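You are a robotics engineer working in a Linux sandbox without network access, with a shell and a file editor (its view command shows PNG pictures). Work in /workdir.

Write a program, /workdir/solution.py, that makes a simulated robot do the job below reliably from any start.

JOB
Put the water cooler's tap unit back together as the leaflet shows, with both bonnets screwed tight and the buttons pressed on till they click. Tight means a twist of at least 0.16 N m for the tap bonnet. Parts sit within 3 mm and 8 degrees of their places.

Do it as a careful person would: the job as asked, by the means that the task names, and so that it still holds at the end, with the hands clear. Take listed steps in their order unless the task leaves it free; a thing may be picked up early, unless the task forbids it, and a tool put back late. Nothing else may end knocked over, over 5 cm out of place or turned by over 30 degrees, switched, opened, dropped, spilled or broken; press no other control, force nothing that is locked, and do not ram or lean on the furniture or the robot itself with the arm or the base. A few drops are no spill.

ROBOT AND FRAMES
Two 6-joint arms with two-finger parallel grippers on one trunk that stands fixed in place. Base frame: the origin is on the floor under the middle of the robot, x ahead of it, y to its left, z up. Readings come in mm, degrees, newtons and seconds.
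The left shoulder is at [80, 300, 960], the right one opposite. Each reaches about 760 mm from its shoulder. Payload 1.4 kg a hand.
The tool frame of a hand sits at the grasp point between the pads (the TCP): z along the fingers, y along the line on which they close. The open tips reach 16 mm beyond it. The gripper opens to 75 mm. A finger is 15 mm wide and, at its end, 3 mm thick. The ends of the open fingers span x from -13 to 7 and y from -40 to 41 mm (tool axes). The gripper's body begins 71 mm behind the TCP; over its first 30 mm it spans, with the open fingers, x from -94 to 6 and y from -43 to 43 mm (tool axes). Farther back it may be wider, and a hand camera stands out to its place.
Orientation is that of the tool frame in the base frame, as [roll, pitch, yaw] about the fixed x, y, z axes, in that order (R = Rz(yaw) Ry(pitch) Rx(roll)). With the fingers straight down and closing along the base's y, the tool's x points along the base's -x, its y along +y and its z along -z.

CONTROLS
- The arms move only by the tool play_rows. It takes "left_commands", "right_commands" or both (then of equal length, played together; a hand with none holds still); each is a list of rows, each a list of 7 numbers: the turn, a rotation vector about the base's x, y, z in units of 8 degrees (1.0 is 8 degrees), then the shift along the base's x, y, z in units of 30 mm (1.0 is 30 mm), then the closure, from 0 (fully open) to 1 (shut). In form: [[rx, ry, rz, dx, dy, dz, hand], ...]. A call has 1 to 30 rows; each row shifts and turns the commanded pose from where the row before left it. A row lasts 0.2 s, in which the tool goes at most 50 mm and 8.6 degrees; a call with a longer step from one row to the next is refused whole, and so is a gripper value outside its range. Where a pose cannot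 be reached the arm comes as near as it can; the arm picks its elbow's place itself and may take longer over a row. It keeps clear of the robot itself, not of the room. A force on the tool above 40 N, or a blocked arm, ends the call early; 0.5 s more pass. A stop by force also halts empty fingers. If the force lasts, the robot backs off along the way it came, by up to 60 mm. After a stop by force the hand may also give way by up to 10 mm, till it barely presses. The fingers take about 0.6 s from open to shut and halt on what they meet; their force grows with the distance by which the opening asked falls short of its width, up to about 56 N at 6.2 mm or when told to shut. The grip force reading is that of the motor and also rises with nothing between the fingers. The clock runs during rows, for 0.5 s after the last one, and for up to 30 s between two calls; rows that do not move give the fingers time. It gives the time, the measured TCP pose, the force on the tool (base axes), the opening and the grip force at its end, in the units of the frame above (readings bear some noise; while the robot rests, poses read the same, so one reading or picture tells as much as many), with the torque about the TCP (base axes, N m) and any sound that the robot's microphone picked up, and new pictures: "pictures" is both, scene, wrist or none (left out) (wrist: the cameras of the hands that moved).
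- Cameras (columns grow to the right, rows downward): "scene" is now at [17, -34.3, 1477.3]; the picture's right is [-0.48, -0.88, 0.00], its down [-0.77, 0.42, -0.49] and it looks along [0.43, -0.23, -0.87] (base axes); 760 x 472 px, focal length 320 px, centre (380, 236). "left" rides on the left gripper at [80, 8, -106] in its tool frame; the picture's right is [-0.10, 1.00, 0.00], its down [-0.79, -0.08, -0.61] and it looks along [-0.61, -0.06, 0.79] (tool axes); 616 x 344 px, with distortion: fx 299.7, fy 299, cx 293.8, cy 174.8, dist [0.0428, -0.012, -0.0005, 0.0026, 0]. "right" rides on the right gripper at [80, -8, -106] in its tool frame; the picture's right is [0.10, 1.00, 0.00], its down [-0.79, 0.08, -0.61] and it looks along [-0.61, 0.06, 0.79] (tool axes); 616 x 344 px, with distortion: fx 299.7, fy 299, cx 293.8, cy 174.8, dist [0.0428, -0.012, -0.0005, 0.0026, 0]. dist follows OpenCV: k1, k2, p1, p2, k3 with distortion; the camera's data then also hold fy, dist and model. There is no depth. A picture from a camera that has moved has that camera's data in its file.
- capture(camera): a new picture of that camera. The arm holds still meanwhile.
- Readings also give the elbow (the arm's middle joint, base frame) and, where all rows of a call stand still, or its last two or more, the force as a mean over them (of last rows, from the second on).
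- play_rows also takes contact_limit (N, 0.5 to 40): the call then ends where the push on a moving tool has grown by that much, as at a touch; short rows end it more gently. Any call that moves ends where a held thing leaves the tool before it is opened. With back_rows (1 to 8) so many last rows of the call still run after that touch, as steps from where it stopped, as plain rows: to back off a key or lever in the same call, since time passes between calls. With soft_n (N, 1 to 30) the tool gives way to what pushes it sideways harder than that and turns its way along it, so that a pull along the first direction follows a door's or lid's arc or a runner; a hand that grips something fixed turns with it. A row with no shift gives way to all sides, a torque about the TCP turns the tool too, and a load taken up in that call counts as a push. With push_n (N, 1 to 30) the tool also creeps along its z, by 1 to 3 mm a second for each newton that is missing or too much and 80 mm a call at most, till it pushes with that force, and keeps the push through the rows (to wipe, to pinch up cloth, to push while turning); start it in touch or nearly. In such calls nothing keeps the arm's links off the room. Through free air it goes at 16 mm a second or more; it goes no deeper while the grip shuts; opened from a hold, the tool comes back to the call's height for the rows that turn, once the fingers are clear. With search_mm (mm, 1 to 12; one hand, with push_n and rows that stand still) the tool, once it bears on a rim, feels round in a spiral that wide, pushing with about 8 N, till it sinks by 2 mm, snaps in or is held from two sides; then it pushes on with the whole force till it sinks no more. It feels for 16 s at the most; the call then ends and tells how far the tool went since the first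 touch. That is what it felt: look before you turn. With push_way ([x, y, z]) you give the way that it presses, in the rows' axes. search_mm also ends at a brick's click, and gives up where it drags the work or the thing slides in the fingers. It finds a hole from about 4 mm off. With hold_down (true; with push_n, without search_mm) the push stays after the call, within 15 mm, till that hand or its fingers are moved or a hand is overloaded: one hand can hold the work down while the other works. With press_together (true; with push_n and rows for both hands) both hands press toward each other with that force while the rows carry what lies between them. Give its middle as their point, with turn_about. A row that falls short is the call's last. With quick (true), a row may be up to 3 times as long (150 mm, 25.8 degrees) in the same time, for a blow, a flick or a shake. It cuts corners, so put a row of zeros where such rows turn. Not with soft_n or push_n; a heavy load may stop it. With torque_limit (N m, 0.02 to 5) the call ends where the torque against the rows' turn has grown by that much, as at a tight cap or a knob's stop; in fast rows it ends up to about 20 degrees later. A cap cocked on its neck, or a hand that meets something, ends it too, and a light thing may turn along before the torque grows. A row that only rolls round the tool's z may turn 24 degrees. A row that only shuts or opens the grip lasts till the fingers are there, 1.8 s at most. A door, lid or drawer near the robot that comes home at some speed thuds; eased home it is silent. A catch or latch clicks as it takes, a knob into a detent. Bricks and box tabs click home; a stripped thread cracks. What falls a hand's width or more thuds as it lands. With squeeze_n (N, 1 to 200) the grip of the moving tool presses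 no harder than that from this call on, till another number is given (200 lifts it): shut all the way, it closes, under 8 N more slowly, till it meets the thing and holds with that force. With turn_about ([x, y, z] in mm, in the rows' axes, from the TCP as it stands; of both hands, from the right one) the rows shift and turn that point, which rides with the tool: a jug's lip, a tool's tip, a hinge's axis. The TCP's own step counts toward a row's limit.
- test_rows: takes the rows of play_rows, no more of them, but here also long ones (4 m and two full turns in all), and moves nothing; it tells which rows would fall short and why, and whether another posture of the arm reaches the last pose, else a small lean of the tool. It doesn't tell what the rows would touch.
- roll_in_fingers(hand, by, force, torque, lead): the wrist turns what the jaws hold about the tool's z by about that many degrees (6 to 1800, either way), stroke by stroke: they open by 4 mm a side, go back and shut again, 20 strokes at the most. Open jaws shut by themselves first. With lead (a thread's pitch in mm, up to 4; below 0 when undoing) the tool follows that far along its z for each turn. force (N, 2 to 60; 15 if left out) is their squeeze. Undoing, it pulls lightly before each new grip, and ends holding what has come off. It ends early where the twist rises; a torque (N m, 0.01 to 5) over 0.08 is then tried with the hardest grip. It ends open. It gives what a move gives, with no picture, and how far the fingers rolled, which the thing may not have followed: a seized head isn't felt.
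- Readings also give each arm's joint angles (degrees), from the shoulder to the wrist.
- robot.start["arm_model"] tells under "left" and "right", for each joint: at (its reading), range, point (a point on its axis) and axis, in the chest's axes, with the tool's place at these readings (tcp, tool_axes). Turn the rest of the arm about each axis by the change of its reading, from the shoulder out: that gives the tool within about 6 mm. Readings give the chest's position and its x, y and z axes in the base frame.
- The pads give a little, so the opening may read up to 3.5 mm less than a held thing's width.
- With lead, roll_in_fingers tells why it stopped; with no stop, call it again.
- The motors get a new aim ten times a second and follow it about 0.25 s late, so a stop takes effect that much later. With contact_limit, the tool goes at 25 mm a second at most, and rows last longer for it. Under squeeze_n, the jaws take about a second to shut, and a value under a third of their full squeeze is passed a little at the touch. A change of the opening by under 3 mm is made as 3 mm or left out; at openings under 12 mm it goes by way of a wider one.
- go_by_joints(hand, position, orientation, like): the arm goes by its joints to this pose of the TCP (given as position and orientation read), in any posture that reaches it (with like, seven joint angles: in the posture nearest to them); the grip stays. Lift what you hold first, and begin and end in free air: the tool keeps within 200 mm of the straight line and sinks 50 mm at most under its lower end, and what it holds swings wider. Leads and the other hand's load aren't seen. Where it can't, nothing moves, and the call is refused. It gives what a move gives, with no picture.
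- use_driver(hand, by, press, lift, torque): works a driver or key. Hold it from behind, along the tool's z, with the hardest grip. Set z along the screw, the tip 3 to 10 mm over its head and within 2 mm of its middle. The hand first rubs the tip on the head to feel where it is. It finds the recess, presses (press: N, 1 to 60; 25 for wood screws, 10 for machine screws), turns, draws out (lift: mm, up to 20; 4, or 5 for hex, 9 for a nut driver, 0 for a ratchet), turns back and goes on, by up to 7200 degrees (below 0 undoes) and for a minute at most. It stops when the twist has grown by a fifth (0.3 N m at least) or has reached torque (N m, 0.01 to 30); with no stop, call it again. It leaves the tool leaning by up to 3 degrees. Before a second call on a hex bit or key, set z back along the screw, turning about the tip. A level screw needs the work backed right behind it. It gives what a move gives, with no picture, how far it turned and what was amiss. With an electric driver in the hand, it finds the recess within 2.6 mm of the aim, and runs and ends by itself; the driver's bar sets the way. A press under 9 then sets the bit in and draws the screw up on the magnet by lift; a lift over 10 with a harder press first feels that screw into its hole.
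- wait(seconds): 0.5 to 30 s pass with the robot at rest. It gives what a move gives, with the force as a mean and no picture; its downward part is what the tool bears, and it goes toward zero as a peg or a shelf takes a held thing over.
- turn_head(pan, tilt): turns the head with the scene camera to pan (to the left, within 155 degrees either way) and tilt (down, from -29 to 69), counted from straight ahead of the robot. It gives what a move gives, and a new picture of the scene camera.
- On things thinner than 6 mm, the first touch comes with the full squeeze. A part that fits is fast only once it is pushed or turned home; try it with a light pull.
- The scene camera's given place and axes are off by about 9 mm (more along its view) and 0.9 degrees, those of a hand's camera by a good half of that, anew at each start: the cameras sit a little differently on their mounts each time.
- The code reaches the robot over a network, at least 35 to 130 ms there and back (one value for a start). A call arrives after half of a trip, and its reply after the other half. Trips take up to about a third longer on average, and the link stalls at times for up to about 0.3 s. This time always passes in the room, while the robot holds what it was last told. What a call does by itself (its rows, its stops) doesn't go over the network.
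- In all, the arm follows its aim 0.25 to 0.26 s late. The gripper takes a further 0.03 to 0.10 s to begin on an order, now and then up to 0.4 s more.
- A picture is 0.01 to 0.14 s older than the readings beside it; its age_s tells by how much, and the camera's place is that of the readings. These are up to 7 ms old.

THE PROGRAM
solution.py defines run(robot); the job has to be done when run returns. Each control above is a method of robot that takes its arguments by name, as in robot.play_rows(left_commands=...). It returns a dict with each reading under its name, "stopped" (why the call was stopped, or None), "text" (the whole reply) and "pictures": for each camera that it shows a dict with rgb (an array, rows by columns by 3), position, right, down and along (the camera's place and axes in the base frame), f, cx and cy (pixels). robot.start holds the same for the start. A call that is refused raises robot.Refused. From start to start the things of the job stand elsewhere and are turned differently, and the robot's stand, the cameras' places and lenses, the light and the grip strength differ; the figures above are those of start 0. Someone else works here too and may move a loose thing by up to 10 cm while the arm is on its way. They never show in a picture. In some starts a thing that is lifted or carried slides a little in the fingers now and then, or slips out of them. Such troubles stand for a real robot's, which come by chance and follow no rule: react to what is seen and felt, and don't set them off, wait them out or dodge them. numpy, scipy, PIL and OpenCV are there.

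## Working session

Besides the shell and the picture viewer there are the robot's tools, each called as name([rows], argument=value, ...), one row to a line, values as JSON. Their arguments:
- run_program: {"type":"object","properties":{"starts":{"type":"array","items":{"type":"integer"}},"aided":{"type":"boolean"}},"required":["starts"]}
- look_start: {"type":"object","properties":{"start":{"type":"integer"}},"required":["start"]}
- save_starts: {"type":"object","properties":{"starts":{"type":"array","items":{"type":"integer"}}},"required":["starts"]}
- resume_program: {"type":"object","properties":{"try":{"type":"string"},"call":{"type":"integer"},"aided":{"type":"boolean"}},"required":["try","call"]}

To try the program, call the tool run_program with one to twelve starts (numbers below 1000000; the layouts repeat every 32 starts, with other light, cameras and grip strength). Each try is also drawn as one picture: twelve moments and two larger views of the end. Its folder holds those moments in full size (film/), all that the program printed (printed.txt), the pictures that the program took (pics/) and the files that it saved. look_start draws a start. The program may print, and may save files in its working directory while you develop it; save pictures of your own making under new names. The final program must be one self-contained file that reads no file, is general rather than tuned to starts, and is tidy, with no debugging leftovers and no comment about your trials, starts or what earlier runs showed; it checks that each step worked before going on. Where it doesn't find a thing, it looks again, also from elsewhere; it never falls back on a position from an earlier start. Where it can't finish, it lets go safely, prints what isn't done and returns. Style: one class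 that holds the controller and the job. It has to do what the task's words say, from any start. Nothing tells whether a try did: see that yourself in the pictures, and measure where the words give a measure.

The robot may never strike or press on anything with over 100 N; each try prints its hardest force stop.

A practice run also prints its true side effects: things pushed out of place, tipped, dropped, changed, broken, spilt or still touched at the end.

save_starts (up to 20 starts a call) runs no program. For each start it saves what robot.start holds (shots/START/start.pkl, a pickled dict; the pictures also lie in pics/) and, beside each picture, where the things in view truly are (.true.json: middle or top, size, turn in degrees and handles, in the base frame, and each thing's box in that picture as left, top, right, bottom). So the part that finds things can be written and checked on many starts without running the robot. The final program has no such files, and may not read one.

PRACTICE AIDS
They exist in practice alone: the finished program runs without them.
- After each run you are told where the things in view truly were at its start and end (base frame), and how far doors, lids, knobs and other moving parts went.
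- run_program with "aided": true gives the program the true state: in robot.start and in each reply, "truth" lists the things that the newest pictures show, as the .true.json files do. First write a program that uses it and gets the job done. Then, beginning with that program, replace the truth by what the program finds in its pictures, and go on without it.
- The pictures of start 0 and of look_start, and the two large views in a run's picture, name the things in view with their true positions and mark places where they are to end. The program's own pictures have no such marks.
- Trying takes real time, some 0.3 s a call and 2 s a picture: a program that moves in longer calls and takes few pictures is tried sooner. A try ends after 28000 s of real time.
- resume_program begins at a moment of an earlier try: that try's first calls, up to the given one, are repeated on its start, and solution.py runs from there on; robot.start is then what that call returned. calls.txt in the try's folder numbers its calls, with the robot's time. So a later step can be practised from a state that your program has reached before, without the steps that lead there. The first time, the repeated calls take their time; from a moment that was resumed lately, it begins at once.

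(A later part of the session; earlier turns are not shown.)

```bash
cd /workdir && cat src/a_geom.py src/b_models.py
```

```text
"""Reassembles the tap unit of a water cooler with two soft arms and their cameras.

Lengths are in mm, angles in radians unless a name says otherwise, poses are 4 x 4 matrices.
"""
from itertools import product
from types import SimpleNamespace

import cv2
import numpy as np
from scipy.spatial import ConvexHull
from scipy.spatial.transform import Rotation

DEG = np.pi / 180
X, Y, Z = np.eye(3)
HANDS = ('left', 'right')
TABLE = 740.0


# ---------------------------------------------------------------- poses

def skew(v):
    return np.array([[0, -v[2], v[1]], [v[2], 0, -v[0]], [-v[1], v[0], 0]])


def turn(vector):
    """Pose that turns by a rotation vector."""
    angle, out = np.linalg.norm(vector), np.eye(4)
    if angle > 1e-12:
        k = skew(vector) / angle
        out[:3, :3] += np.sin(angle) * k + (1 - np.cos(angle)) * k @ k
    return out


def shift(x=0, y=0, z=0):
    out = np.eye(4)
    out[:3, 3] = x, y, z
    return out


def pose(rotation, position):
    out = shift(*position)
    out[:3, :3] = rotation[:3, :3]
    return out


def inverse(frame):
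    return pose(frame[:3, :3].T, -frame[:3, 3] @ frame[:3, :3])


def carry(frame, points):
    return np.asarray(points) @ frame[:3, :3].T + frame[:3, 3]


def rotation_vector(frame):
    return Rotation.from_matrix(frame[:3, :3]).as_rotvec()


def unit(v):
    return v / np.maximum(np.linalg.norm(v, axis=-1, keepdims=True), 1e-9)


def wrap(angle):
    return (angle + np.pi) % (2 * np.pi) - np.pi


def azimuth(v):
    return np.arctan2(v[1], v[0])


def tool_axes(heading, lean, roll=0.0):
    """Tool that points down, leant forward by lean along heading, then rolled about itself."""
    return turn(Z * heading) @ turn(Y * (np.pi - lean)) @ turn(Z * roll)


# ---------------------------------------------------------------- the arm

JOINT_AXES = np.array([Z, Y, Y, Y, X, Z])
LINKS = np.array([[0, 0, 0], [20, 0, 0], [0, 0, 264], [-60, 0, 245], [0, 0, 74], [0, 0, 0]])
WRIST_TO_TCP = np.array([44.0, 0, 166.2])
JOINT_LOW = np.array([-140, -85, 22, -86, -84, -115]) * DEG
JOINT_HIGH = np.array([140, 115, 170, 86, 84, 115]) * DEG


def forward(base, joints):
    """Frames of the six joints, then that of the tool."""
    frames = [shift(*base)]
    for link, axis, angle in zip(LINKS, JOINT_AXES, joints):
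        frames.append(frames[-1] @ pose(turn(axis * angle), link))
    return np.array(frames[1:] + [frames[-1] @ shift(*WRIST_TO_TCP)])


def joint_twists(frames, about):
    """Turn and shift of a point on the tool per radian of each joint, as columns."""
    axes = np.einsum('jab,jb->ja', frames[:6, :3, :3], JOINT_AXES)
    return np.vstack([axes.T, np.cross(axes, about - frames[:6, :3, 3]).T])


def backward(base, tool):
    """Joint angles for a tool pose, elbow up; NaN where it is out of reach."""
    wrist = carry(tool, -WRIST_TO_TCP) - base
    heading = azimuth(wrist)
    axes = turn(-Z * heading) @ tool
    pitch = np.arctan2(axes[0, 2], axes[2, 2]) % (2 * np.pi)
    out = np.hypot(*wrist[:2]) - LINKS[1, 0] - LINKS[4, 2] * np.sin(pitch)
    up = wrist[2] - LINKS[4, 2] * np.cos(pitch)
    upper, fore = np.linalg.norm(LINKS[2:4], axis=1)
    cosine = (out ** 2 + up ** 2 - upper ** 2 - fore ** 2) / (2 * upper * fore)
    if abs(cosine) > 1:
        return np.full(6, np.nan)
    bend = np.arccos(cosine)
    shoulder = np.arctan2(out, up) - np.arctan2(fore * np.sin(bend), upper + fore * cosine)
    elbow = bend - np.arctan2(LINKS[3, 0], LINKS[3, 2])
    return np.array([heading, shoulder, elbow, pitch - shoulder - elbow,
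                     -np.arcsin(np.clip(axes[1, 2], -1, 1)), np.arctan2(axes[1, 0], axes[1, 1])])


def slack(joints):
    """Angle left to the nearest joint limit; below zero for an impossible posture."""
    return np.nan_to_num(np.minimum(joints - JOINT_LOW, JOINT_HIGH - joints), nan=-1).min()


# ---------------------------------------------------------------- shapes

def ring(radius, z, sides=24):
    angle = np.arange(sides) * 2 * np.pi / sides
    return np.column_stack([np.cos(angle) * radius * 1.005, np.sin(angle) * radius * 1.005,
                            np.full(sides, z)])


def lathe(*profile, sides=24):
    """Corners of a round piece given as (radius, height) pairs."""
    return np.vstack([ring(radius, z, sides) for radius, z in profile])


def oblong(x, y, z, corner=0.0):
    """Outline of a level rectangle over the ranges x and y, with round corners."""
    points = []
    for quarter, (i, j) in enumerate(((1, 1), (0, 1), (0, 0), (1, 0))):
        for angle in (quarter + np.linspace(0, 1, 4 if corner else 1)) * np.pi / 2:
            points.append([x[i] + corner * (np.cos(angle) + 1 - 2 * i),
                           y[j] + corner * (np.sin(angle) + 1 - 2 * j), z])
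    return np.array(points, float)


def block(x, y, z, corner=0.0):
    return np.vstack([oblong(x, y, level, corner) for level in z])


def soft_block(x, y, z, radius):
    """Corners of a box whose edges are all rounded."""
    levels = []
    for angle in np.linspace(0, np.pi / 2, 4):
        inset, rise = radius * (1 - np.cos(angle)), radius * (1 - np.sin(angle))
        levels.append(block((x[0] + inset, x[1] - inset), (y[0] + inset, y[1] - inset),
                            (z[0] + rise, z[1] - rise), radius - inset + 0.01))
    return np.vstack(levels)


def closed(line):
    return np.vstack([line, line[:1]])


def convex(corners):
    hull, middle = ConvexHull(corners), (corners.min(0) + corners.max(0)) / 2
    return SimpleNamespace(corners=corners, hull=hull, planes=np.unique(hull.equations.round(4), axis=0),
                           middle=middle, radius=np.linalg.norm(corners - middle, axis=1).max())


def shape(solids, lines=(), blanks=(), walls=None):
    """Model of convex solids, which show edges, marked lines, and blanks, which show none.

    A hollow thing gives the walls that really take up room and hide other things.
    """
    pieces, ends, faces, first = [convex(corners) for corners in [*solids, *blanks]], [], [], 0
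    for piece in pieces[:len(solids)]:
        planes = piece.hull.equations
        for k, near in enumerate(piece.hull.neighbors.T):
            real = (near > np.arange(len(near))) & ((planes * planes[near])[:, :3].sum(1) < 0.9999)
            ends.append(np.delete(piece.hull.simplices, k, axis=1)[real] + first)
            faces.append(np.stack([planes[real], planes[near[real]]], axis=1))
        first += len(piece.corners)
    for line in lines:
        ends.append(np.arange(len(line) - 1)[:, None] + [first, first + 1])
        faces.append(np.tile([0, 0, 0, 1.0], (len(line) - 1, 2, 1)))
        first += len(line)
    corners, faces = np.vstack([*solids, *lines, *blanks]), np.vstack(faces)
    middle = (corners.min(0) + corners.max(0)) / 2
    return SimpleNamespace(pieces=pieces, walls=[convex(wall) for wall in walls] if walls else pieces,
                           corners=corners, ends=np.vstack(ends), faces=faces, middle=middle,
                           sharp=(faces[:, 0, :3] * faces[:, 1, :3]).sum(1) < 0.65,
                           radius=np.linalg.norm(corners - middle, axis=1).max())


def skin(pieces, spacing):
    """Points spread over the surface of convex pieces."""
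    points = []
    for piece in pieces:
        for a, b, c in piece.corners[piece.hull.simplices]:
            count = int(2 * max(np.linalg.norm([a - b, b - c, c - a], axis=1)) / spacing) + 1
            u, v = np.mgrid[:count + 1, :count + 1].reshape(2, -1, 1) / count
            points.append((a + u * (b - a) + v * (c - a))[(u + v)[:, 0] < 1.001])
    points = np.vstack(points)
    points = points[np.argsort(-np.linalg.norm(points - points.mean(0), axis=1))]
    return points[np.unique(np.floor(points / spacing).astype(int), axis=0, return_index=True)[1]]


def bounds(frame, corners):
    """Obstacle round the corners: its inverse pose, half sizes and the radius of its upright edges."""
    middle, half = (corners.min(0) + corners.max(0)) / 2, np.ptp(corners, axis=0) / 2
    is_round = np.linalg.norm((corners - middle)[:, :2], axis=1).max() < 1.05 * half[:2].min()
    return np.r_[inverse(frame @ shift(*middle))[:3].ravel(), half, half[:2].min() * is_round]


def distances(obstacles, points):
    """Signed distance from each obstacle to each point."""
    back, corner = obstacles[:, :12].reshape(-1, 3, 4), obstacles[:, 15:]
    x, y, z = (np.abs(back[..., :3] @ points.T + back[..., 3:]) - obstacles[:, 12:15, None]).swapaxes(0, 1)
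    x, y = x + corner, y + corner
    flat = np.hypot(x.clip(0), y.clip(0)) + np.maximum(x, y).clip(max=0) - corner
    return np.hypot(flat.clip(0), z.clip(0)) + np.maximum(flat, z).clip(max=0)


def hidden(pieces, eye, points, margin):
    """Which points the pieces, grown by margin, hide from the eye."""
    out, rays = np.zeros(len(points), bool), eye - points
    length = np.maximum((rays ** 2).sum(1), 1e-9)
    for piece in pieces:
        along = np.clip(((piece.middle - points) * rays).sum(1) / length, 0, 1)
        miss = np.linalg.norm(points + along[:, None] * rays - piece.middle, axis=1)
        near = np.flatnonzero((miss < piece.radius + margin) & ~out)
        if len(near):
            height = points[near] @ piece.planes[:, :3].T + piece.planes[:, 3] - margin
            rate = rays[near] @ piece.planes[:, :3].T
            crossing = -height / np.where(np.abs(rate) < 1e-9, 1e-9, rate)
            enter = np.where(rate <= -1e-9, crossing, 0).max(1).clip(0)
            leave = np.where(rate <= -1e-9, 1, crossing).min(1).clip(max=1)
            out[near] = enter < leave
    return out


# ---------------------------------------------------------------- pictures

def camera_pose(picture):
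    axes = np.array([picture['right'], picture['down'], picture['along']], float).T
    return pose(Rotation.from_matrix(axes).as_matrix(), picture['position'])


def lens_of(picture):
    return SimpleNamespace(focal=np.array([picture['f'], picture.get('fy', picture['f'])]),
                           centre=np.array([picture['cx'], picture['cy']]),
                           dist=np.array(picture.get('dist', np.zeros(5)), float),
                           size=np.array(picture['rgb'].shape[1::-1]))


def bend_rays(lens, flat):
    x, y = flat.T
    k1, k2, p1, p2, k3 = lens.dist
    r2 = np.minimum(x * x + y * y, 2.5)
    radial = 1 + r2 * (k1 + r2 * (k2 + r2 * k3))
    return np.column_stack([x * radial + 2 * p1 * x * y + p2 * (r2 + 2 * x * x),
                            y * radial + p1 * (r2 + 2 * y * y) + 2 * p2 * x * y])


def project(lens, points):
    """Pixels of points given in the camera's frame."""
    flat = np.clip(points[:, :2] / np.maximum(points[:, 2:], 1), -5, 5)
    return bend_rays(lens, flat) * lens.focal + lens.centre


def rays_of(lens, pixels):
    seen = (np.reshape(pixels, (-1, 2)) - lens.centre) / lens.focal
    flat = seen.copy()
    for _ in range(5):
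        flat += seen - bend_rays(lens, flat)
    return np.column_stack([flat, np.ones(len(flat))])


def in_picture(lens, pixels, border):
    return ((pixels > border) & (pixels < lens.size - 1 - border)).all(-1)


def sample(image, pixels):
    grid = pixels.astype(np.float32).reshape(len(pixels), -1, 2)
    values = cv2.remap(image, grid, None, cv2.INTER_LINEAR, borderMode=cv2.BORDER_REPLICATE)
    return values.reshape(pixels.shape[:-1] + image.shape[2:])


def outline(model, lens, placed, spacing):
    """Points along the edges that a model shows to a camera, with the edges' directions."""
    eye = inverse(placed)[:3, 3]
    front = model.faces[..., :3] @ eye + model.faces[..., 3] > 0
    rim = front[:, 0] != front[:, 1]
    edges = np.flatnonzero(rim | (model.sharp & front.all(1)))
    start, end = model.corners[model.ends[edges].T]
    depth = np.maximum(np.linalg.norm((start + end) / 2 - eye, axis=1), 40)
    across = np.linalg.norm(np.cross(end - start, unit((start + end) / 2 - eye)), axis=1)
    steps = np.r_[0, np.cumsum(across * lens.focal[0] / depth / spacing)]
    marks = np.arange(0.5, steps[-1])
    which = np.searchsorted(steps, marks) - 1
    share = (marks - steps[which]) / np.diff(steps)[which]
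    points = start[which] + share[:, None] * (end - start)[which]
    way = unit(end - start)[which]
    outward = model.faces[edges[which], :, :3].sum(1) * rim[edges[which], None]
    way[(np.cross(way, points - eye) * outward).sum(1) < 0] *= -1
    return SimpleNamespace(points=points, way=way, rim=rim[edges[which]], edge=edges[which], share=share)


def subset(record, keep):
    return SimpleNamespace(**{name: value[keep] for name, value in vars(record).items()})


def pixel_rates(lens, camera, points):
    """How the pixels of world points move with a twist (turn about the origin, shift)."""
    local = carry(inverse(camera), points)
    rates = np.zeros((len(points), 2, 3))
    rates[:, 0, 0] = rates[:, 1, 1] = 1
    rates[:, :, 2] = -local[:, :2] / local[:, 2:]
    rates = (rates * lens.focal[:, None] / local[:, 2, None, None]) @ camera[:3, :3].T
    return np.concatenate([np.cross(points[:, None], rates), rates], axis=2)


def edge_image(rgb):
    """Picture in which changes of hue count for more than shadows, scaled by its grain."""
    image = cv2.GaussianBlur(rgb.astype(np.float32), (0, 0), 0.6)
    red, green, blue = cv2.split(image)
    image = cv2.merge([(red + green + blue) / 3, 0.8 * (red - green), 0.6 * (blue - (red + green) / 2)])
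    grain = np.median(np.linalg.norm(image[:, 2:] - image[:, :-2], axis=2))
    return image / max(grain, 1.0)


def find_edges(image, pixels, normals, reach):
    """Offset along each normal to the likeliest edge within reach, and that edge's strength."""
    steps = np.arange(-np.ceil(reach) - 1.5, np.ceil(reach) + 1.6, 0.5)
    tangents = normals[:, ::-1] * [1, -1]
    grid = (pixels[:, None, None] + steps[:, None, None] * normals[:, None, None]
            + np.array([-1.2, 0, 1.2])[:, None] * tangents[:, None, None])
    profile = sample(image, grid).mean(2)
    slope, steps = np.linalg.norm(profile[:, 4:] - profile[:, :-4], axis=2), steps[2:-2]
    before, here, after = slope[:, :-2], slope[:, 1:-1], slope[:, 2:]
    merit = (here >= before) * (here > after) * np.sqrt(here) * np.exp(-0.7 * (steps[1:-1] / reach) ** 2)
    rows, best = np.arange(len(pixels)), merit.argmax(1)
    before, here, after = before[rows, best], here[rows, best], after[rows, best]
    offset = steps[1:-1][best] + 0.25 * (after - before) / np.maximum(2 * here - before - after, 1e-6)
    found = merit[rows, best] > 0
    return np.where(found, offset, 0), here * found


def edge_maps(image):
    """For eight directions, how clearly an edge with that normal runs through each pixel."""
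    dx, dy = (cv2.Sobel(image, cv2.CV_32F, *order) / 4 for order in ((1, 0), (0, 1)))
    a, b = (cv2.GaussianBlur(v.sum(2), (0, 0), 0.8) for v in (dx * dx - dy * dy, 2 * dx * dy))
    power = cv2.GaussianBlur((dx * dx + dy * dy).sum(2), (0, 0), 0.8)
    clear = np.hypot(a, b) + 1e-6
    strength = clear / (power + 2.0) * power ** 0.25 / (power ** 0.25 + 1)
    return [strength * np.maximum((a * np.cos(t) + b * np.sin(t)) / clear, 0).astype(np.float32) ** 2
            for t in np.arange(8, dtype=np.float32) * np.float32(np.pi / 4)]


# ---------------------------------------------------------------- models
# A thing's origin is the middle of its foot, z up. The unit's origin is under its pan's middle,
# x towards its back wall.

TAP_SPACING, TAP_TOP = 52.1, 178.0


def finger_shape(side):
    outer = np.array([[6.3, 0.6, 15.9], [7.3, 2.2, 12.4], [5.9, 7.7, -9.6], [6.5, 9.7, -17.6],
                      [6.3, 16.3, -32.6], [6.3, 21, -43.6]])
    inner = np.array([[-2.2, 0, 15.6], [-7.4, 0, 12.4], [-20.7, 0.2, -2.6], [-34.7, 1.25, -17.6],
                      [-46.5, 2, -30.6], [-52, 2.6, -35.6]])
    cuts = np.stack([outer, inner, outer * [1, 0, 1] + inner * Y, inner + 2.5 * Y], axis=1)
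    blanks = [np.vstack(cuts[:3]), np.vstack(cuts[2:]),
              np.vstack([cuts[5], block((-94, 6.5), (2, 25.5), (-71, -53))])]
    return shape([], [np.vstack([outer[::-1], inner]) * [1, side, 1]], [b * [1, side, 1] for b in blanks])


def unit_shape():
    solids = [soft_block((-48.3, 81.7), (-100, 100), (-20, 12.2), 3.3),
              soft_block((46, 80.2), (-95.3, 95.3), (0, 168.1), 6)]
    lines = [oblong((-29.8, 29.8), (-85.8, 85.8), 17.8), oblong((-33.9, 33.9), (-89.9, 89.9), 17.8)]
    blanks = []
    for side in (1, -1):
        tap = shift(y=side * TAP_SPACING)
        solids += [carry(tap, lathe((13, 151.9), (13.3, TAP_TOP))),
                   carry(tap, lathe((4.1, 131.9), (6.5, 153), sides=16))]
        lines += [carry(tap, ring(9.3, TAP_TOP)), carry(tap, ring(13.1, 159))]
        blanks.append(carry(tap @ shift(z=160) @ turn(Y * np.pi / 2), lathe((6.5, 12), (6.5, 48), sides=8)))
    return shape(solids, [closed(line) for line in lines], blanks)


def pan_shape():
    walls = [block((-29, 29), (-85, 85), (0, 2))]
    for side in (1, -1):
        walls += [block((26.7 * side, 29 * side), (-85, 85), (0, 23.5)),
                  block((-29, 29), (82.7 * side, 85 * side), (0, 23.5))]
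    body = np.vstack([oblong((-28.3, 28.3), (-84.2, 84.2), 0, 4.5), oblong((-29, 29), (-85, 85), 23.5, 4.5)])
    return shape([body, lathe((12.8, 3), (12.8, 6.8))], [closed(oblong((-26.7, 26.7), (-82.7, 82.7), 23.5, 3))], walls=walls)


def grille_shape():
    slots = [oblong((-18.9, 18.9), (side * (18 + 9 * k) - 1.85, side * (18 + 9 * k) + 1.85), 9)
             for k in range(7) for side in (1, -1)]
    lines = [closed(line) for line in [ring(6, 9), oblong((-29.1, 29.1), (-85.2, 85.2), 9, 5.3), *slots]]
    return shape([], lines, [block((-29, 29), (-85, 85), (5, 9), 5.3), block((-25.3, 25.3), (-81.3, 81.3), (0, 5))])


FINGERS = [finger_shape(side) for side in (1, -1)]
PALM = shape([block((-94, 6), (-37, 37), (-91, -66)), block((-87, -1), (-43, 43), (-91, -71)),
              block((-93, -70), (-15, 15), (-109, -91)), lathe((28, -150), (28, -91), sides=12) - 44 * X])
STALK = shape([block((-17, 72), (-12, 12), (-126, -115)),
               np.array([[x, y, z] for x, z in ((80, -103), (98, -118), (85, -134), (67, -120)) for y in (-21, 21)], float)])
UNIT = unit_shape()
MAT = shape([], [closed(oblong((-223.5, 91.5), (-380, 380), 0))])
SHAPES = {
    'pan': pan_shape(),
    'float': shape([lathe((10.9, 0), (10.9, 13.6)), lathe((5, 13), (5, 21.2), (3.5, 23.7), sides=16)]),
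    'grille': grille_shape(),
    'seal': shape([lathe((7.4, 0), (8.7, 2), (9.05, 21.8))], [closed(ring(3.35, 21.8))]),
    'plunger': shape([lathe((8.55, 11), (8.55, 14.9)), lathe((3.5, 14), (3.5, 50.2), (2.3, 52.9), sides=16),
                      lathe((1.9, 0), (2.9, 2.6), (2.9, 12), sides=16)]),
    'spring': shape([lathe((5.8, -0.2), (6.35, 1), (6.35, 16), (5.5, 17.3))]),
    'bonnet': shape([lathe((17.3, 0), (17.3, 41.7), (14.7, 46), sides=32)],
                    [closed(ring(14.4, 0)), closed(ring(4.2, 46))]),
    'button': shape([lathe((12.85, 0), (12.8, 13.1), (11.25, 15), (5, 16.7))]),
}

# Balls that cover the arm up to the gripper: joint, centre in that joint's frame, radius.
ARM_BALLS = np.array([[1, 0, 0, z, 48] for z in range(0, 265, 44)]
                     + [[2, -min(z, 60), 0, z, 40] for z in range(35, 246, 35)]
                     + [[3, -50, 0, 35, 38], [3, -55, 0, 74, 42], [4, 0, 0, -5, 42], [4, 0, 0, 30, 30]], float)
MOUNT_PLATE = shape([block((-200, 172), (-405, 405), (798, 864))])
HEAD_POST = block((-60, 60), (-45, 45), (860, 1500))
TABLE_TOP = block((-260, 400), (-1500, 1500), (-60, 0))
# Kept clear, in the mat's frame: the wall, the leaflet and its stand, the next workplaces.
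SURROUNDINGS = [(np.eye(4), block((285, 400), (-1500, 1500), (0, 900))),
                (np.eye(4), block((99, 300), (-223, 223), (0, 100))),
                (shift(100, 0, 100) @ turn(Y * 35 * DEG), block((0, 120), (-213, 213), (0, 330))),
                (np.eye(4), block((-110, 60), (455, 1200), (0, 205))),
                (np.eye(4), block((-260, 300), (440, 1200), (0, 15))),
                (np.eye(4), block((-260, 58), (-1200, -447), (0, 135))),
                (np.eye(4), block((90, 300), (-1200, -490), (0, 400)))]
# Sockets, pegs and rails that belong to the mat.
SURROUNDINGS += [(shift(26, y), lathe((8, 0), (8, 12))) for y in (-235, 235)]
SURROUNDINGS += [(shift(-52, y), lathe((4, 0), (4, 6))) for y in (-166, 166)]
SURROUNDINGS += [(shift(0, y), block((-200, -117), (-4, 4), (0, 10))) for y in (-55, -156)]


def arm_balls(frames):
    joints = frames[ARM_BALLS[:, 0].astype(int)]
    return np.einsum('nab,nb->na', joints[:, :3, :3], ARM_BALLS[:, 1:4]) + joints[:, :3, 3]


# The joints read wrong by about this much, but such that the tool's place is right in one posture.
JOINT_ERROR = np.array([0.6, 1.0, 0.7, 3.5, 2.5, 2.5]) * DEG
TRUED_POSTURE = np.array([0, 20, 85, 75, 0, 0]) * DEG
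HAND_MASS_CENTRE = np.array([-44, 0, -110])
FLEX = np.array([0, 0, 0, 0.007, 0.007, 0.007]) * DEG
DRIFT = np.array([0.12, 0.12, 0.12, 0.25, 0.3, 0.25]) * DEG
STIFFNESS = np.array([80, 80, 80, 10, 10, 10]) * 1000.0
FRICTION = np.array([0.22, 0.55, 0.45, 0.36, 0.3, 0.3]) * DEG
# Free play to either side, which the arm's weight takes up in all but the first joint.
BACKLASH = np.array([0.135, 0.03, 0, 0, 0, 0]) * DEG


def grasp(spot, lean, width, spin=0.0, depth=11.0, merit=0.0):
    """Tool pose in a part's frame, leant by lean degrees, with the fingers reaching down to spot."""
    frame = tool_axes(spin * DEG, lean * DEG) @ shift(z=-depth)
    frame[:3, 3] += np.array(spot) - Z * carry(frame, FINGERS[0].pieces[0].corners)[:, 2].min()
    return SimpleNamespace(hold=frame, width=width, lean=lean, merit=merit)


def round_grasps(low, width, leans, best):
    return [grasp((0, 0, low), lean, width, merit=-abs(lean - best) / 10) for lean in leans]


def crosswise_grasps(height, width, leans):
    """Grasps with the pads on a round part's axis, by which it can be taken when it lies."""
    return [SimpleNamespace(hold=shift(z=height) @ tool_axes(0, lean * DEG) @ shift(z=-11), width=width, lean=lean, merit=-4)
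            for lean in leans]


def endwise_grasps(length):
    """Grasps of a lying part by its two ends."""
    return [SimpleNamespace(hold=shift(z=length / 2) @ turn(X * side * np.pi / 2) @ shift(z=-depth), width=length, lean=0,
                            merit=-depth / 2) for side in (1, -1) for depth in (8, 15)]


FALLEN_LEANS = (65, 90, 115, 140, -50, -70, -90, -115)
LEANS = (-20, 0, 15, 25, 35, 42, 48, 53)
SIDE_LEANS = (-52, -45, -35, -20, 0, 20, 35, 45, 52)
GRASPS = {
    'pan': [grasp((x, 83.8, 12), lean, 2.3) for x in (-12, 0) for lean in SIDE_LEANS]
    + [grasp((-27.8, y, 12), lean, 2.3, 90) for y in (-68, -40, 0, 40, 68) for lean in SIDE_LEANS],
    'float': round_grasps(14.5, 10, LEANS, 50),
    'grille': [grasp((0, y, 4.8), lean, 58, 90) for y in (0, 30, 55, 73) for lean in SIDE_LEANS],
    'seal': round_grasps(14.5, 18, LEANS, 40) + crosswise_grasps(18, 18, FALLEN_LEANS),
    'plunger': round_grasps(32, 7, LEANS + (65,), 40) + crosswise_grasps(30, 7, FALLEN_LEANS[:3])
    + crosswise_grasps(42, 7, FALLEN_LEANS[3:7]),
    'spring': round_grasps(6, 12.7, LEANS, 40) + crosswise_grasps(11, 12.7, FALLEN_LEANS),
    'bonnet': [grasp((0, 0, 18), lean, 34.6, depth=7, merit=-abs(lean - 70) / 20)
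               for lean in (*range(40, 141, 10), *range(-140, -39, 10))] + endwise_grasps(46),
    'button': round_grasps(3, 25.6, LEANS, 40) + round_grasps(7, 25.6, (56,), 20) + crosswise_grasps(8, 25.6, FALLEN_LEANS),
}
# Height of each part's foot in the unit, and how far it sinks from first touch to there.
SEATS = {'pan': (12.2, 6), 'float': (16.2, 3), 'grille': (31, 6), 'seal': (166, 12), 'plunger': (177, 11),
         'spring': (192, 38), 'bonnet': (169, 62), 'button': (221.3, 9)}
PAD = np.array([0, 0, 11.0])
TILTS = {'pan': (10, 14, 18, 23), 'float': (9, 13, 17), 'grille': (10, 14, 18, 23)}
BANKS = {'float': 10, 'grille': 3.5, 'seal': 10, 'plunger': 8, 'spring': 10, 'bonnet': 8, 'button': 12}
SQUEEZE = {'pan': 200, 'float': 20, 'grille': 200, 'seal': 20, 'plunger': 25, 'spring': 12, 'bonnet': 200, 'button': 200}


def resting(kind, tilt, lift=0.0):
    """Pose of a part that lies over the origin with its axis tilted by so many degrees."""
    frame = turn(Y * tilt * DEG) @ shift(*-SHAPES[kind].middle)
    return shift(z=lift - carry(frame, SHAPES[kind].corners)[:, 2].min()) @ frame


# How the parts are laid out, then how else they can come to lie.
RESTS = {'pan': [resting('pan', 0)],
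         'float': [resting('float', tilt) for tilt in (0, 90, 125)],
         'grille': [resting('grille', 0, 10), resting('grille', 0)],
         'seal': [resting('seal', tilt) for tilt in (0, 90, 180)],
         'plunger': [resting('plunger', tilt) for tilt in (0, 98)],
         'spring': [resting('spring', tilt) for tilt in (0, 90)],
         'bonnet': [resting('bonnet', tilt) for tilt in (90, 0, 180)],
         'button': [resting('button', tilt) for tilt in (0, 90, 180)]}
# Colours as logarithms against the mat's (brightness, red, blue), and how far the hues may stray.
COLOURS = {'pan': (-1.12, 0.37, -0.15, 0.13), 'grille': (0.28, 0.36, -0.18, 0.13), 'bonnet': (-0.88, 0.33, -0.14, 0.13),
           'float': (-0.66, 1.6, -0.95, 0.3), 'seal': (-0.74, 0.97, -1.33, 0.28), 'blue button': (-0.24, -0.1, 0.58, 0.2),
           'grey button': (0.24, 0.35, -0.16, 0.11), 'plunger': (0.18, 0.38, -0.32, 0.14), 'spring': (-0.18, 0.26, -0.11, 0.14)}
PARTS = ('blue button', 'seal', 'seal', 'float', 'grille', 'pan', 'bonnet', 'bonnet', 'plunger', 'plunger',
         'grey button', 'spring', 'spring')
TABLE_EDGE = -238.0
CELL = 2.0
CHART = np.dstack(np.broadcast_arrays(*np.mgrid[-270:270:CELL, -500:500:CELL], 14.0))


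def chart_cell(point):
    return tuple(((point - CHART[0, 0])[:2] / CELL).astype(int).clip(0, np.array(CHART.shape[:2]) - 1))


# The leaflet's steps: the part and its tap (1 is cold, on the left; 0 is the drip tray).
STEPS = [('pan', 0), ('float', 0), ('grille', 0), *product(('seal', 'plunger', 'spring', 'bonnet'), (1, -1)),
         ('blue button', 1), ('grey button', -1)]
GUIDES = {'float': 'pan', 'grille': 'pan', 'spring': 'plunger', 'bonnet': 'plunger', 'button': 'plunger'}
SURVEY_SPOTS = [(-150, 120), (-140, 330), (80, 300), (20, 170)]
SPARE_SPOTS = [(-60, 0), (-200, 0), (-200, 250), (-60, 400), (-60, 250), (150, 330), (40, 130)]
GAP = 5.0
STROKE_OPENING = 48.0
DRAG_OPENING = 44.0
DRAG_LEANS = (0, 20, 35, 45, 52, 55, 58, 61)


def seat(kind, side):
    """A part's final pose in the unit's frame."""
    return shift(0, side * TAP_SPACING, SEATS[kind][0])


# Pushes that bring a part home (N); how far above its seat it may be let go; how far off it may then sit.
TUCKS = {'pan': 1.7, 'float': 0.7, 'grille': 1.4}
ENTRIES = {'pan': (3, 3, 0), 'float': (0.8, 0, 0), 'grille': (1.4, 2.6, 1.2)}
PRESSES = {'seal': (6, 10), 'plunger': (6,), 'bonnet': (4,), 'button': (7, 11, 14, 17)}
ENTERED = {'pan': 2.8, 'float': 1.6, 'grille': 3, 'seal': 10.6, 'plunger': 8, 'spring': 3, 'bonnet': 5.6, 'button': 4}
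FEELS = [(0, 0), (-1.5, 0), (0, 1.3), (1.5, 0), (0, -1.3), (-3, 0), (-1.5, 1.8), (1.5, 1.8), (3, 0), (1.5, -1.8), (-1.5, -1.8), (0, 0)]
HOME = {'pan': 3.5, 'float': 2, 'grille': 4, 'seal': 3, 'plunger': 3, 'spring': 6, 'bonnet': 7.7}
SITS = {'pan': (2.8, 1.8, 3), 'float': (2.8, 1.6, 6), 'grille': (2.8, 1.8, 3), 'seal': (3, 3, 12), 'plunger': (3, 3, 8),
        'spring': (4, 4, 15), 'button': (3, 3, 9)}
```

```bash
cd /workdir && cat src/c_see.py
```

```text
class TapUnitJob:
    """Controller and job. One Kalman filter holds the arms' errors and every thing's pose."""

    # ------------------------------------------------------------ what is known

    def set_up_beliefs(self, start):
        self.state, self.doubt, self.things = np.zeros(0), np.zeros((0, 0)), []
        self.head = self.add_thing('head', None, None, np.eye(4), [0] * 7)
        self.eye = self.add_thing('scene', None, self.head, np.eye(4), [0.8 * DEG] * 3 + [7, 7, 10, 0.006])
        self.add_thing('plate', MOUNT_PLATE, None, np.eye(4), [0] * 7)
        self.mat = self.add_thing('mat', MAT, None, shift(390, 0, TABLE), [0] * 7)
        self.unit = self.add_thing('unit', UNIT, self.mat, np.eye(4), [0] * 7)
        for frame, corners in SURROUNDINGS:
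            self.things.append(SimpleNamespace(name='room', model=shape([corners]), parent=self.mat, frame=frame,
                                               known=True, states=self.head.states, arm=False))
        self.parts = [self.add_thing(name, SHAPES[name.split()[-1]], self.mat, np.eye(4), [0] * 7) for name in PARTS]
        for part in self.parts:
            part.kind, part.known, part.doubted, part.home, part.drags = part.name.split()[-1], False, False, None, 0
        self.hands = [self.add_hand(name, side, start) for name, side in zip(HANDS, (1, -1))]

    def add_states(self, spreads):
        first, count = len(self.state), len(spreads)
        self.state = np.r_[self.state, np.zeros(count)]
        self.doubt = np.pad(self.doubt, (0, count))
        self.doubt[first:, first:] = np.diag(np.square(spreads))
        return np.arange(first, first + count)

    def add_thing(self, name, model, parent, frame, spreads):
        """Its states: turn and shift in the parent's axes, and the error of its size or lens."""
        thing = SimpleNamespace(name=name, model=model, parent=parent, frame=frame, known=model is not None,
                                states=self.add_states(spreads), arm=False)
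        self.things.append(thing)
        return thing

    def add_hand(self, name, side, start):
        """Its states: each joint's fixed error, its drift with the posture, and the shoulder's shift."""
        hand = SimpleNamespace(name=name, side=side, shoulder=np.array([60, 300 * side, 960.0]), arm=True, held=None,
                               states=self.add_states([*JOINT_ERROR, *DRIFT, 2, 2, 2]))
        frames, link = forward(hand.shoulder, TRUED_POSTURE), np.eye(15)
        link[12:, :6] = -joint_twists(frames, frames[-1, :3, 3])[3:]
        own = np.ix_(hand.states, hand.states)
        self.doubt[own] = link @ self.doubt[own] @ link.T
        reading = self.tool_reading(hand, start)
        hand.joints, hand.opening, hand.lash = backward(hand.shoulder, reading), start[name + '_opening'], 0
        mount = inverse(reading) @ camera_pose(start['pictures'][name])
        hand.mount = mount
        hand.camera = self.add_thing(name, None, hand, mount, [0.5 * DEG] * 3 + [4, 4, 5.5, 0.004])
        hand.fingers = [self.add_thing('finger', model, hand, np.eye(4), [0, 0, 0, 0, 0.15, 0, 0])
                        for model in FINGERS]
        for model in (PALM, STALK):
            self.add_thing('body', model, hand, np.eye(4), [0] * 7)
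        self.note_posture(hand, reading, hand.opening)
        return hand

    @staticmethod
    def tool_reading(hand, reply):
        axes = Rotation.from_euler('xyz', reply[hand.name + '_orientation'], degrees=True).as_matrix()
        return pose(axes, reply[hand.name + '_position'])

    def note_posture(self, hand, reading, opening):
        joints = backward(hand.shoulder, reading)
        if np.isnan(joints).any():
            joints = hand.joints
        moved = np.abs(joints - hand.joints)
        keep = np.exp(-np.linalg.norm(moved) / (60 * DEG) - 0.04 * np.minimum(moved / (0.3 * DEG), 1))
        drift = hand.states[6:12]
        self.state[drift] *= keep
        self.doubt[drift] *= keep[:, None]
        self.doubt[:, drift] *= keep
        self.doubt[drift, drift] += (1 - keep ** 2) * DRIFT ** 2
        frames = forward(hand.shoulder, joints)
        hand.lash = (hand.lash + hand.joints - joints).clip(-BACKLASH, BACKLASH)
        hand.joints, hand.opening = joints, opening
        hand.flex = -FLEX * joint_twists(frames, carry(frames[-1], HAND_MASS_CENTRE))[5]
        for finger, side in zip(hand.fingers, (1, -1)):
            finger.frame = shift(y=side * opening / 2)

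    def joint_error(self, hand):
        return self.state[hand.states[:6]] + self.state[hand.states[6:12]] + hand.flex + hand.lash

    def true_joints(self, hand):
        return hand.joints + self.joint_error(hand)

    def base(self, hand):
        return hand.shoulder + self.state[hand.states[12:]]

    def links(self, hand, joints=None):
        return forward(self.base(hand), self.true_joints(hand) if joints is None else joints)

    def where(self, thing):
        if thing is None:
            return np.eye(4)
        if thing.arm:
            return self.links(thing)[-1]
        return self.where(thing.parent) @ self.local(thing)

    def local(self, thing):
        change = self.state[thing.states]
        return pose(turn(change[:3]) @ thing.frame, thing.frame[:3, 3] + change[3:6])

    def twists(self, thing):
        """How a thing's true pose changes with the states."""
        if thing is None:
            return np.zeros((6, len(self.state)))
        if thing.arm:
            out = self.twists(None)
            out[:, thing.states[:12]] = np.tile(joint_twists(self.links(thing), 0), 2)
            out[3:, thing.states[12:]] = np.eye(3)
            return out
        out, axes = self.twists(thing.parent), self.where(thing.parent)[:3, :3]
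        out[:3, thing.states[:3]] = out[3:, thing.states[3:6]] = axes
        out[3:, thing.states[:3]] = skew(self.where(thing)[:3, 3]) @ axes
        return out

    def put(self, thing, parent, frame, turns, shifts, about=None):
        """Believe afresh that a thing is at this world pose and rides with this parent."""
        thing.parent, thing.frame, thing.known = parent, inverse(self.where(parent)) @ frame, True
        self.state[thing.states] = self.doubt[thing.states] = self.doubt[:, thing.states] = 0
        self.loosen(thing, turns, shifts, about)

    def loosen(self, thing, turns, shifts, about=None):
        """Adds doubt: turns in degrees about a point, and shifts, both in the parent's frame."""
        spread = np.eye(6)
        if about is not None:
            spread[3:, :3] = skew(about - self.local(thing)[:3, 3])
        spread = spread * np.r_[np.ones(3) * turns * DEG, np.ones(3) * shifts]
        self.doubt[np.ix_(thing.states[:6], thing.states[:6])] += spread @ spread.T

    # ------------------------------------------------------------ fitting models to pictures

    def open_view(self, name, picture):
        if name == 'scene':
            camera, self.head.frame = self.eye, camera_pose(picture)
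        else:
            hand = self.hands[HANDS.index(name)]
            camera = hand.camera
            self.note_posture(hand, camera_pose(picture) @ inverse(hand.mount), hand.opening)
        return SimpleNamespace(camera=camera, rgb=picture['rgb'], given=lens_of(picture),
                               image=edge_image(picture['rgb']), maps={})

    def lens(self, view):
        zoom = 1 + self.state[view.camera.states[6]]
        return SimpleNamespace(**{**vars(view.given), 'focal': view.given.focal * zoom})

    def pixels(self, view, points):
        local = carry(inverse(self.where(view.camera)), np.reshape(points, (-1, 3)))
        return np.where(local[:, 2:] > 15, project(self.lens(view), local), -100)

    def covered(self, view, points, owner=None):
        """Which world points lie behind a known thing or an arm."""
        eye, out = self.where(view.camera)[:3, 3], np.zeros(len(points), bool)
        for thing in self.things:
            if thing.known and not (thing.model is STALK and thing.parent is view.camera.parent):
                back = inverse(self.where(thing))
                margin = -0.25 if thing is owner else 0.8
                out[~out] = hidden(thing.model.walls, carry(back, eye), carry(back, points[~out]), margin)
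        for hand in self.hands:
            if view.camera is not hand.camera:
                rays, centres = (eye - points)[:, None], arm_balls(self.links(hand))
                along = (((centres - points[:, None]) * rays).sum(2) / (rays ** 2).sum(2)).clip(0, 1)
                miss = np.linalg.norm(points[:, None] + along[..., None] * rays - centres, axis=2)
                out |= (miss < ARM_BALLS[:, 4]).any(1)
        return out

    def trace(self, view, thing):
        """Edge points of a thing that the picture should show."""
        frame, lens = self.where(thing), self.lens(view)
        placed = inverse(self.where(view.camera)) @ frame
        marks = outline(thing.model, lens, placed, 2.5 if thing.model.radius < 80 else 4.0)
        points = carry(frame, marks.points)
        marks = subset(marks, in_picture(lens, self.pixels(view, points), 4) & (points[:, 2] > TABLE - 3))
        return subset(marks, ~self.covered(view, carry(frame, marks.points), thing))

    def linearise(self, traces):
        """Pixels and normals of traced edges, and how they move: pixels = rates @ gains @ states."""
        pixels, normals, rates, gains = [], [], [], []
        for number, (view, thing, marks) in enumerate(traces):
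            frame, lens = self.where(thing), self.lens(view)
            swell = (marks.points - thing.model.middle) @ frame[:3, :3].T / thing.model.radius
            points = carry(frame, marks.points) + swell * self.state[thing.states[6]]
            here, moves = self.pixels(view, points), pixel_rates(lens, self.where(view.camera), points)
            normal = unit(self.pixels(view, points + 0.1 * marks.way @ frame[:3, :3].T) - here)[:, ::-1] * [1, -1]
            rate = np.zeros((len(points), 2, 8 * len(traces)))
            rate[:, :, 8 * number:8 * number + 8] = np.dstack([moves, moves[..., 3:] @ swell[..., None], here - lens.centre])
            gain = np.vstack([self.twists(thing) - self.twists(view.camera), np.zeros((2, len(self.state)))])
            gain[6, thing.states[6]] = gain[7, view.camera.states[6]] = 1
            for pile, item in zip((pixels, normals, rates, gains), (here, normal, rate, gain)):
                pile.append(item)
        return [np.concatenate(pile) for pile in (pixels, normals, rates, gains)]

    def trace_all(self, views, group):
        """The traces of all things in all pictures, and for each point the number of its trace."""
        traces = [(view, thing, self.trace(view, thing)) for view, thing in product(views, group)]
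        traces = [trace for trace in traces if len(trace[2].points)]
        return traces, np.repeat(np.arange(len(traces)), [len(marks.points) for _, _, marks in traces])

    def blurred_maps(self, view, blur):
        if not view.maps:
            view.maps[0] = np.array(edge_maps(view.image), np.float16)
        if blur not in view.maps:
            view.maps[blur] = np.array([(cv2.GaussianBlur(m, (0, 0), blur) - cv2.blur(m, (8 * blur + 1,) * 2))
                                        * np.sqrt(blur) for m in view.maps[0].astype(np.float32)], np.float16)
        return view.maps[blur]

    def search(self, views, group, random):
        """Anneal random guesses over all that the doubt allows; gives the best change of state."""
        traces, owners = self.trace_all(views, group)
        if len(owners) < 12:
            return 0
        pixels, normals, rates, gains = self.linearise(traces)
        some = np.linspace(0, len(pixels) - 1, min(len(pixels), 220)).astype(int)
        pixels, rates, owners = pixels[some], rates[some], owners[some]
        bins = np.round(np.arctan2(normals[some, 1], normals[some, 0]) * 8 / np.pi).astype(int) % 8
        values, vectors = np.linalg.eigh(self.doubt)
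        root = vectors * np.sqrt(values.clip(0))
        moves, sizes, ways = np.linalg.svd(rates.reshape(2 * len(pixels), -1) @ gains @ root, full_matrices=False)
        count = min(int((sizes > 0.8 * np.sqrt(len(pixels))).sum()), 8)
        if not count:
            return 0
        moves, spread = (moves * sizes)[:, :count].T.astype(np.float32), sizes[:count] / np.sqrt(len(pixels))
        guesses = 1.2 * random.standard_normal((int(np.clip(60 * np.prod(spread.clip(1.5) / 1.5), 400, 8000)), count))
        for blur in (4, 4, 4, 2, 2, 2, 1, 1, 1)[0 if spread[0] > 6 else 4:]:
            spots = (pixels + 0.5 + (guesses @ moves).reshape(len(guesses), -1, 2)).astype(int)
            merit = 0
            for number, (view, _, _) in enumerate(traces):
                column, row = spots[:, owners == number].clip(0, view.given.size - 1).T
                merit += self.blurred_maps(view, blur)[bins[owners == number, None], row, column].sum(0, float) / len(pixels)
            best = guesses[np.argsort(0.002 * (guesses ** 2).sum(1) - merit)[:15 * blur]]
            step = np.minimum(0.6 * blur / spread, 0.6)
            guesses = np.vstack([best, np.repeat(best, 20, 0) + step * random.standard_normal((20 * len(best), count))])
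        return root @ ways[:count].T @ best[0]

    def refine(self, views, group, prior, reaches):
        """Pulls the state onto the nearest edges. Gives the share of them found and the doubt removed."""
        traces, owners = self.trace_all(views, group)
        if len(owners) < 12:
            return SimpleNamespace(support=-1, state=prior)
        for reach in reaches:
            pixels, normals, rates, gains = self.linearise(traces)
            offsets, strength = np.hstack([find_edges(view.image, pixels[owners == number], normals[owners == number], reach)
                                           for number, (view, _, _) in enumerate(traces)])
            rates, spread = np.einsum('na,nak->nk', normals, rates), self.doubt @ gains.T
            wanted, left = offsets + rates @ gains @ (self.state - prior), offsets
            trust = strength ** 4 / (strength ** 4 + 2.5 ** 4) / 0.5 ** 2 / (1 + np.bincount(owners) / 30)[owners]
            for scale in (reach / 2, reach / 3, reach / 3):
                weighted = rates.T * trust / (1 + (left / scale) ** 2) ** 2
                gain = spread @ np.linalg.inv(np.eye(len(gains)) + weighted @ rates @ gains @ spread)
                self.state = prior + gain @ weighted @ wanted
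                left = wanted - rates @ gains @ (self.state - prior)
        return SimpleNamespace(support=np.mean((np.abs(left) < 0.8) & (strength > 1.6)), state=self.state,
                               learnt=gain @ weighted @ rates @ spread.T, details=(traces, owners, pixels, normals, offsets, left, strength))

    def fit(self, views, group, need=0.55, tries=1):
        """Matches things to pictures and learns from them if the share of edges found reaches need.

        Returns that share, or -1 where the pictures can't show them.
        """
        sizes = [thing.states[6] for thing in group]
        self.state[sizes] = self.doubt[sizes] = self.doubt[:, sizes] = 0
        self.doubt[sizes, sizes] = 0.25 ** 2
        prior, matches = self.state, []
        for attempt in range(tries):
            start = best.state if attempt % 3 else prior
            self.state = start
            self.state = start + self.search(views, group, np.random.default_rng(attempt))
            matches.append(self.refine(views, group, prior, (6, 5, 4, 3, 3, 2, 1.6)[0 if attempt % 2 else 4:]))
            best = max(matches, key=lambda match: match.support)
            if best.support > 0.82:
                break
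        self.state = prior
        if best.support > 0:
            self.report_fit(views, group, *best.details, best.support)
        if best.support >= need:
            self.state = best.state
            self.doubt -= (best.learnt + best.learnt.T) / 2
        return best.support

    def report_fit(self, *details):
        pass
```

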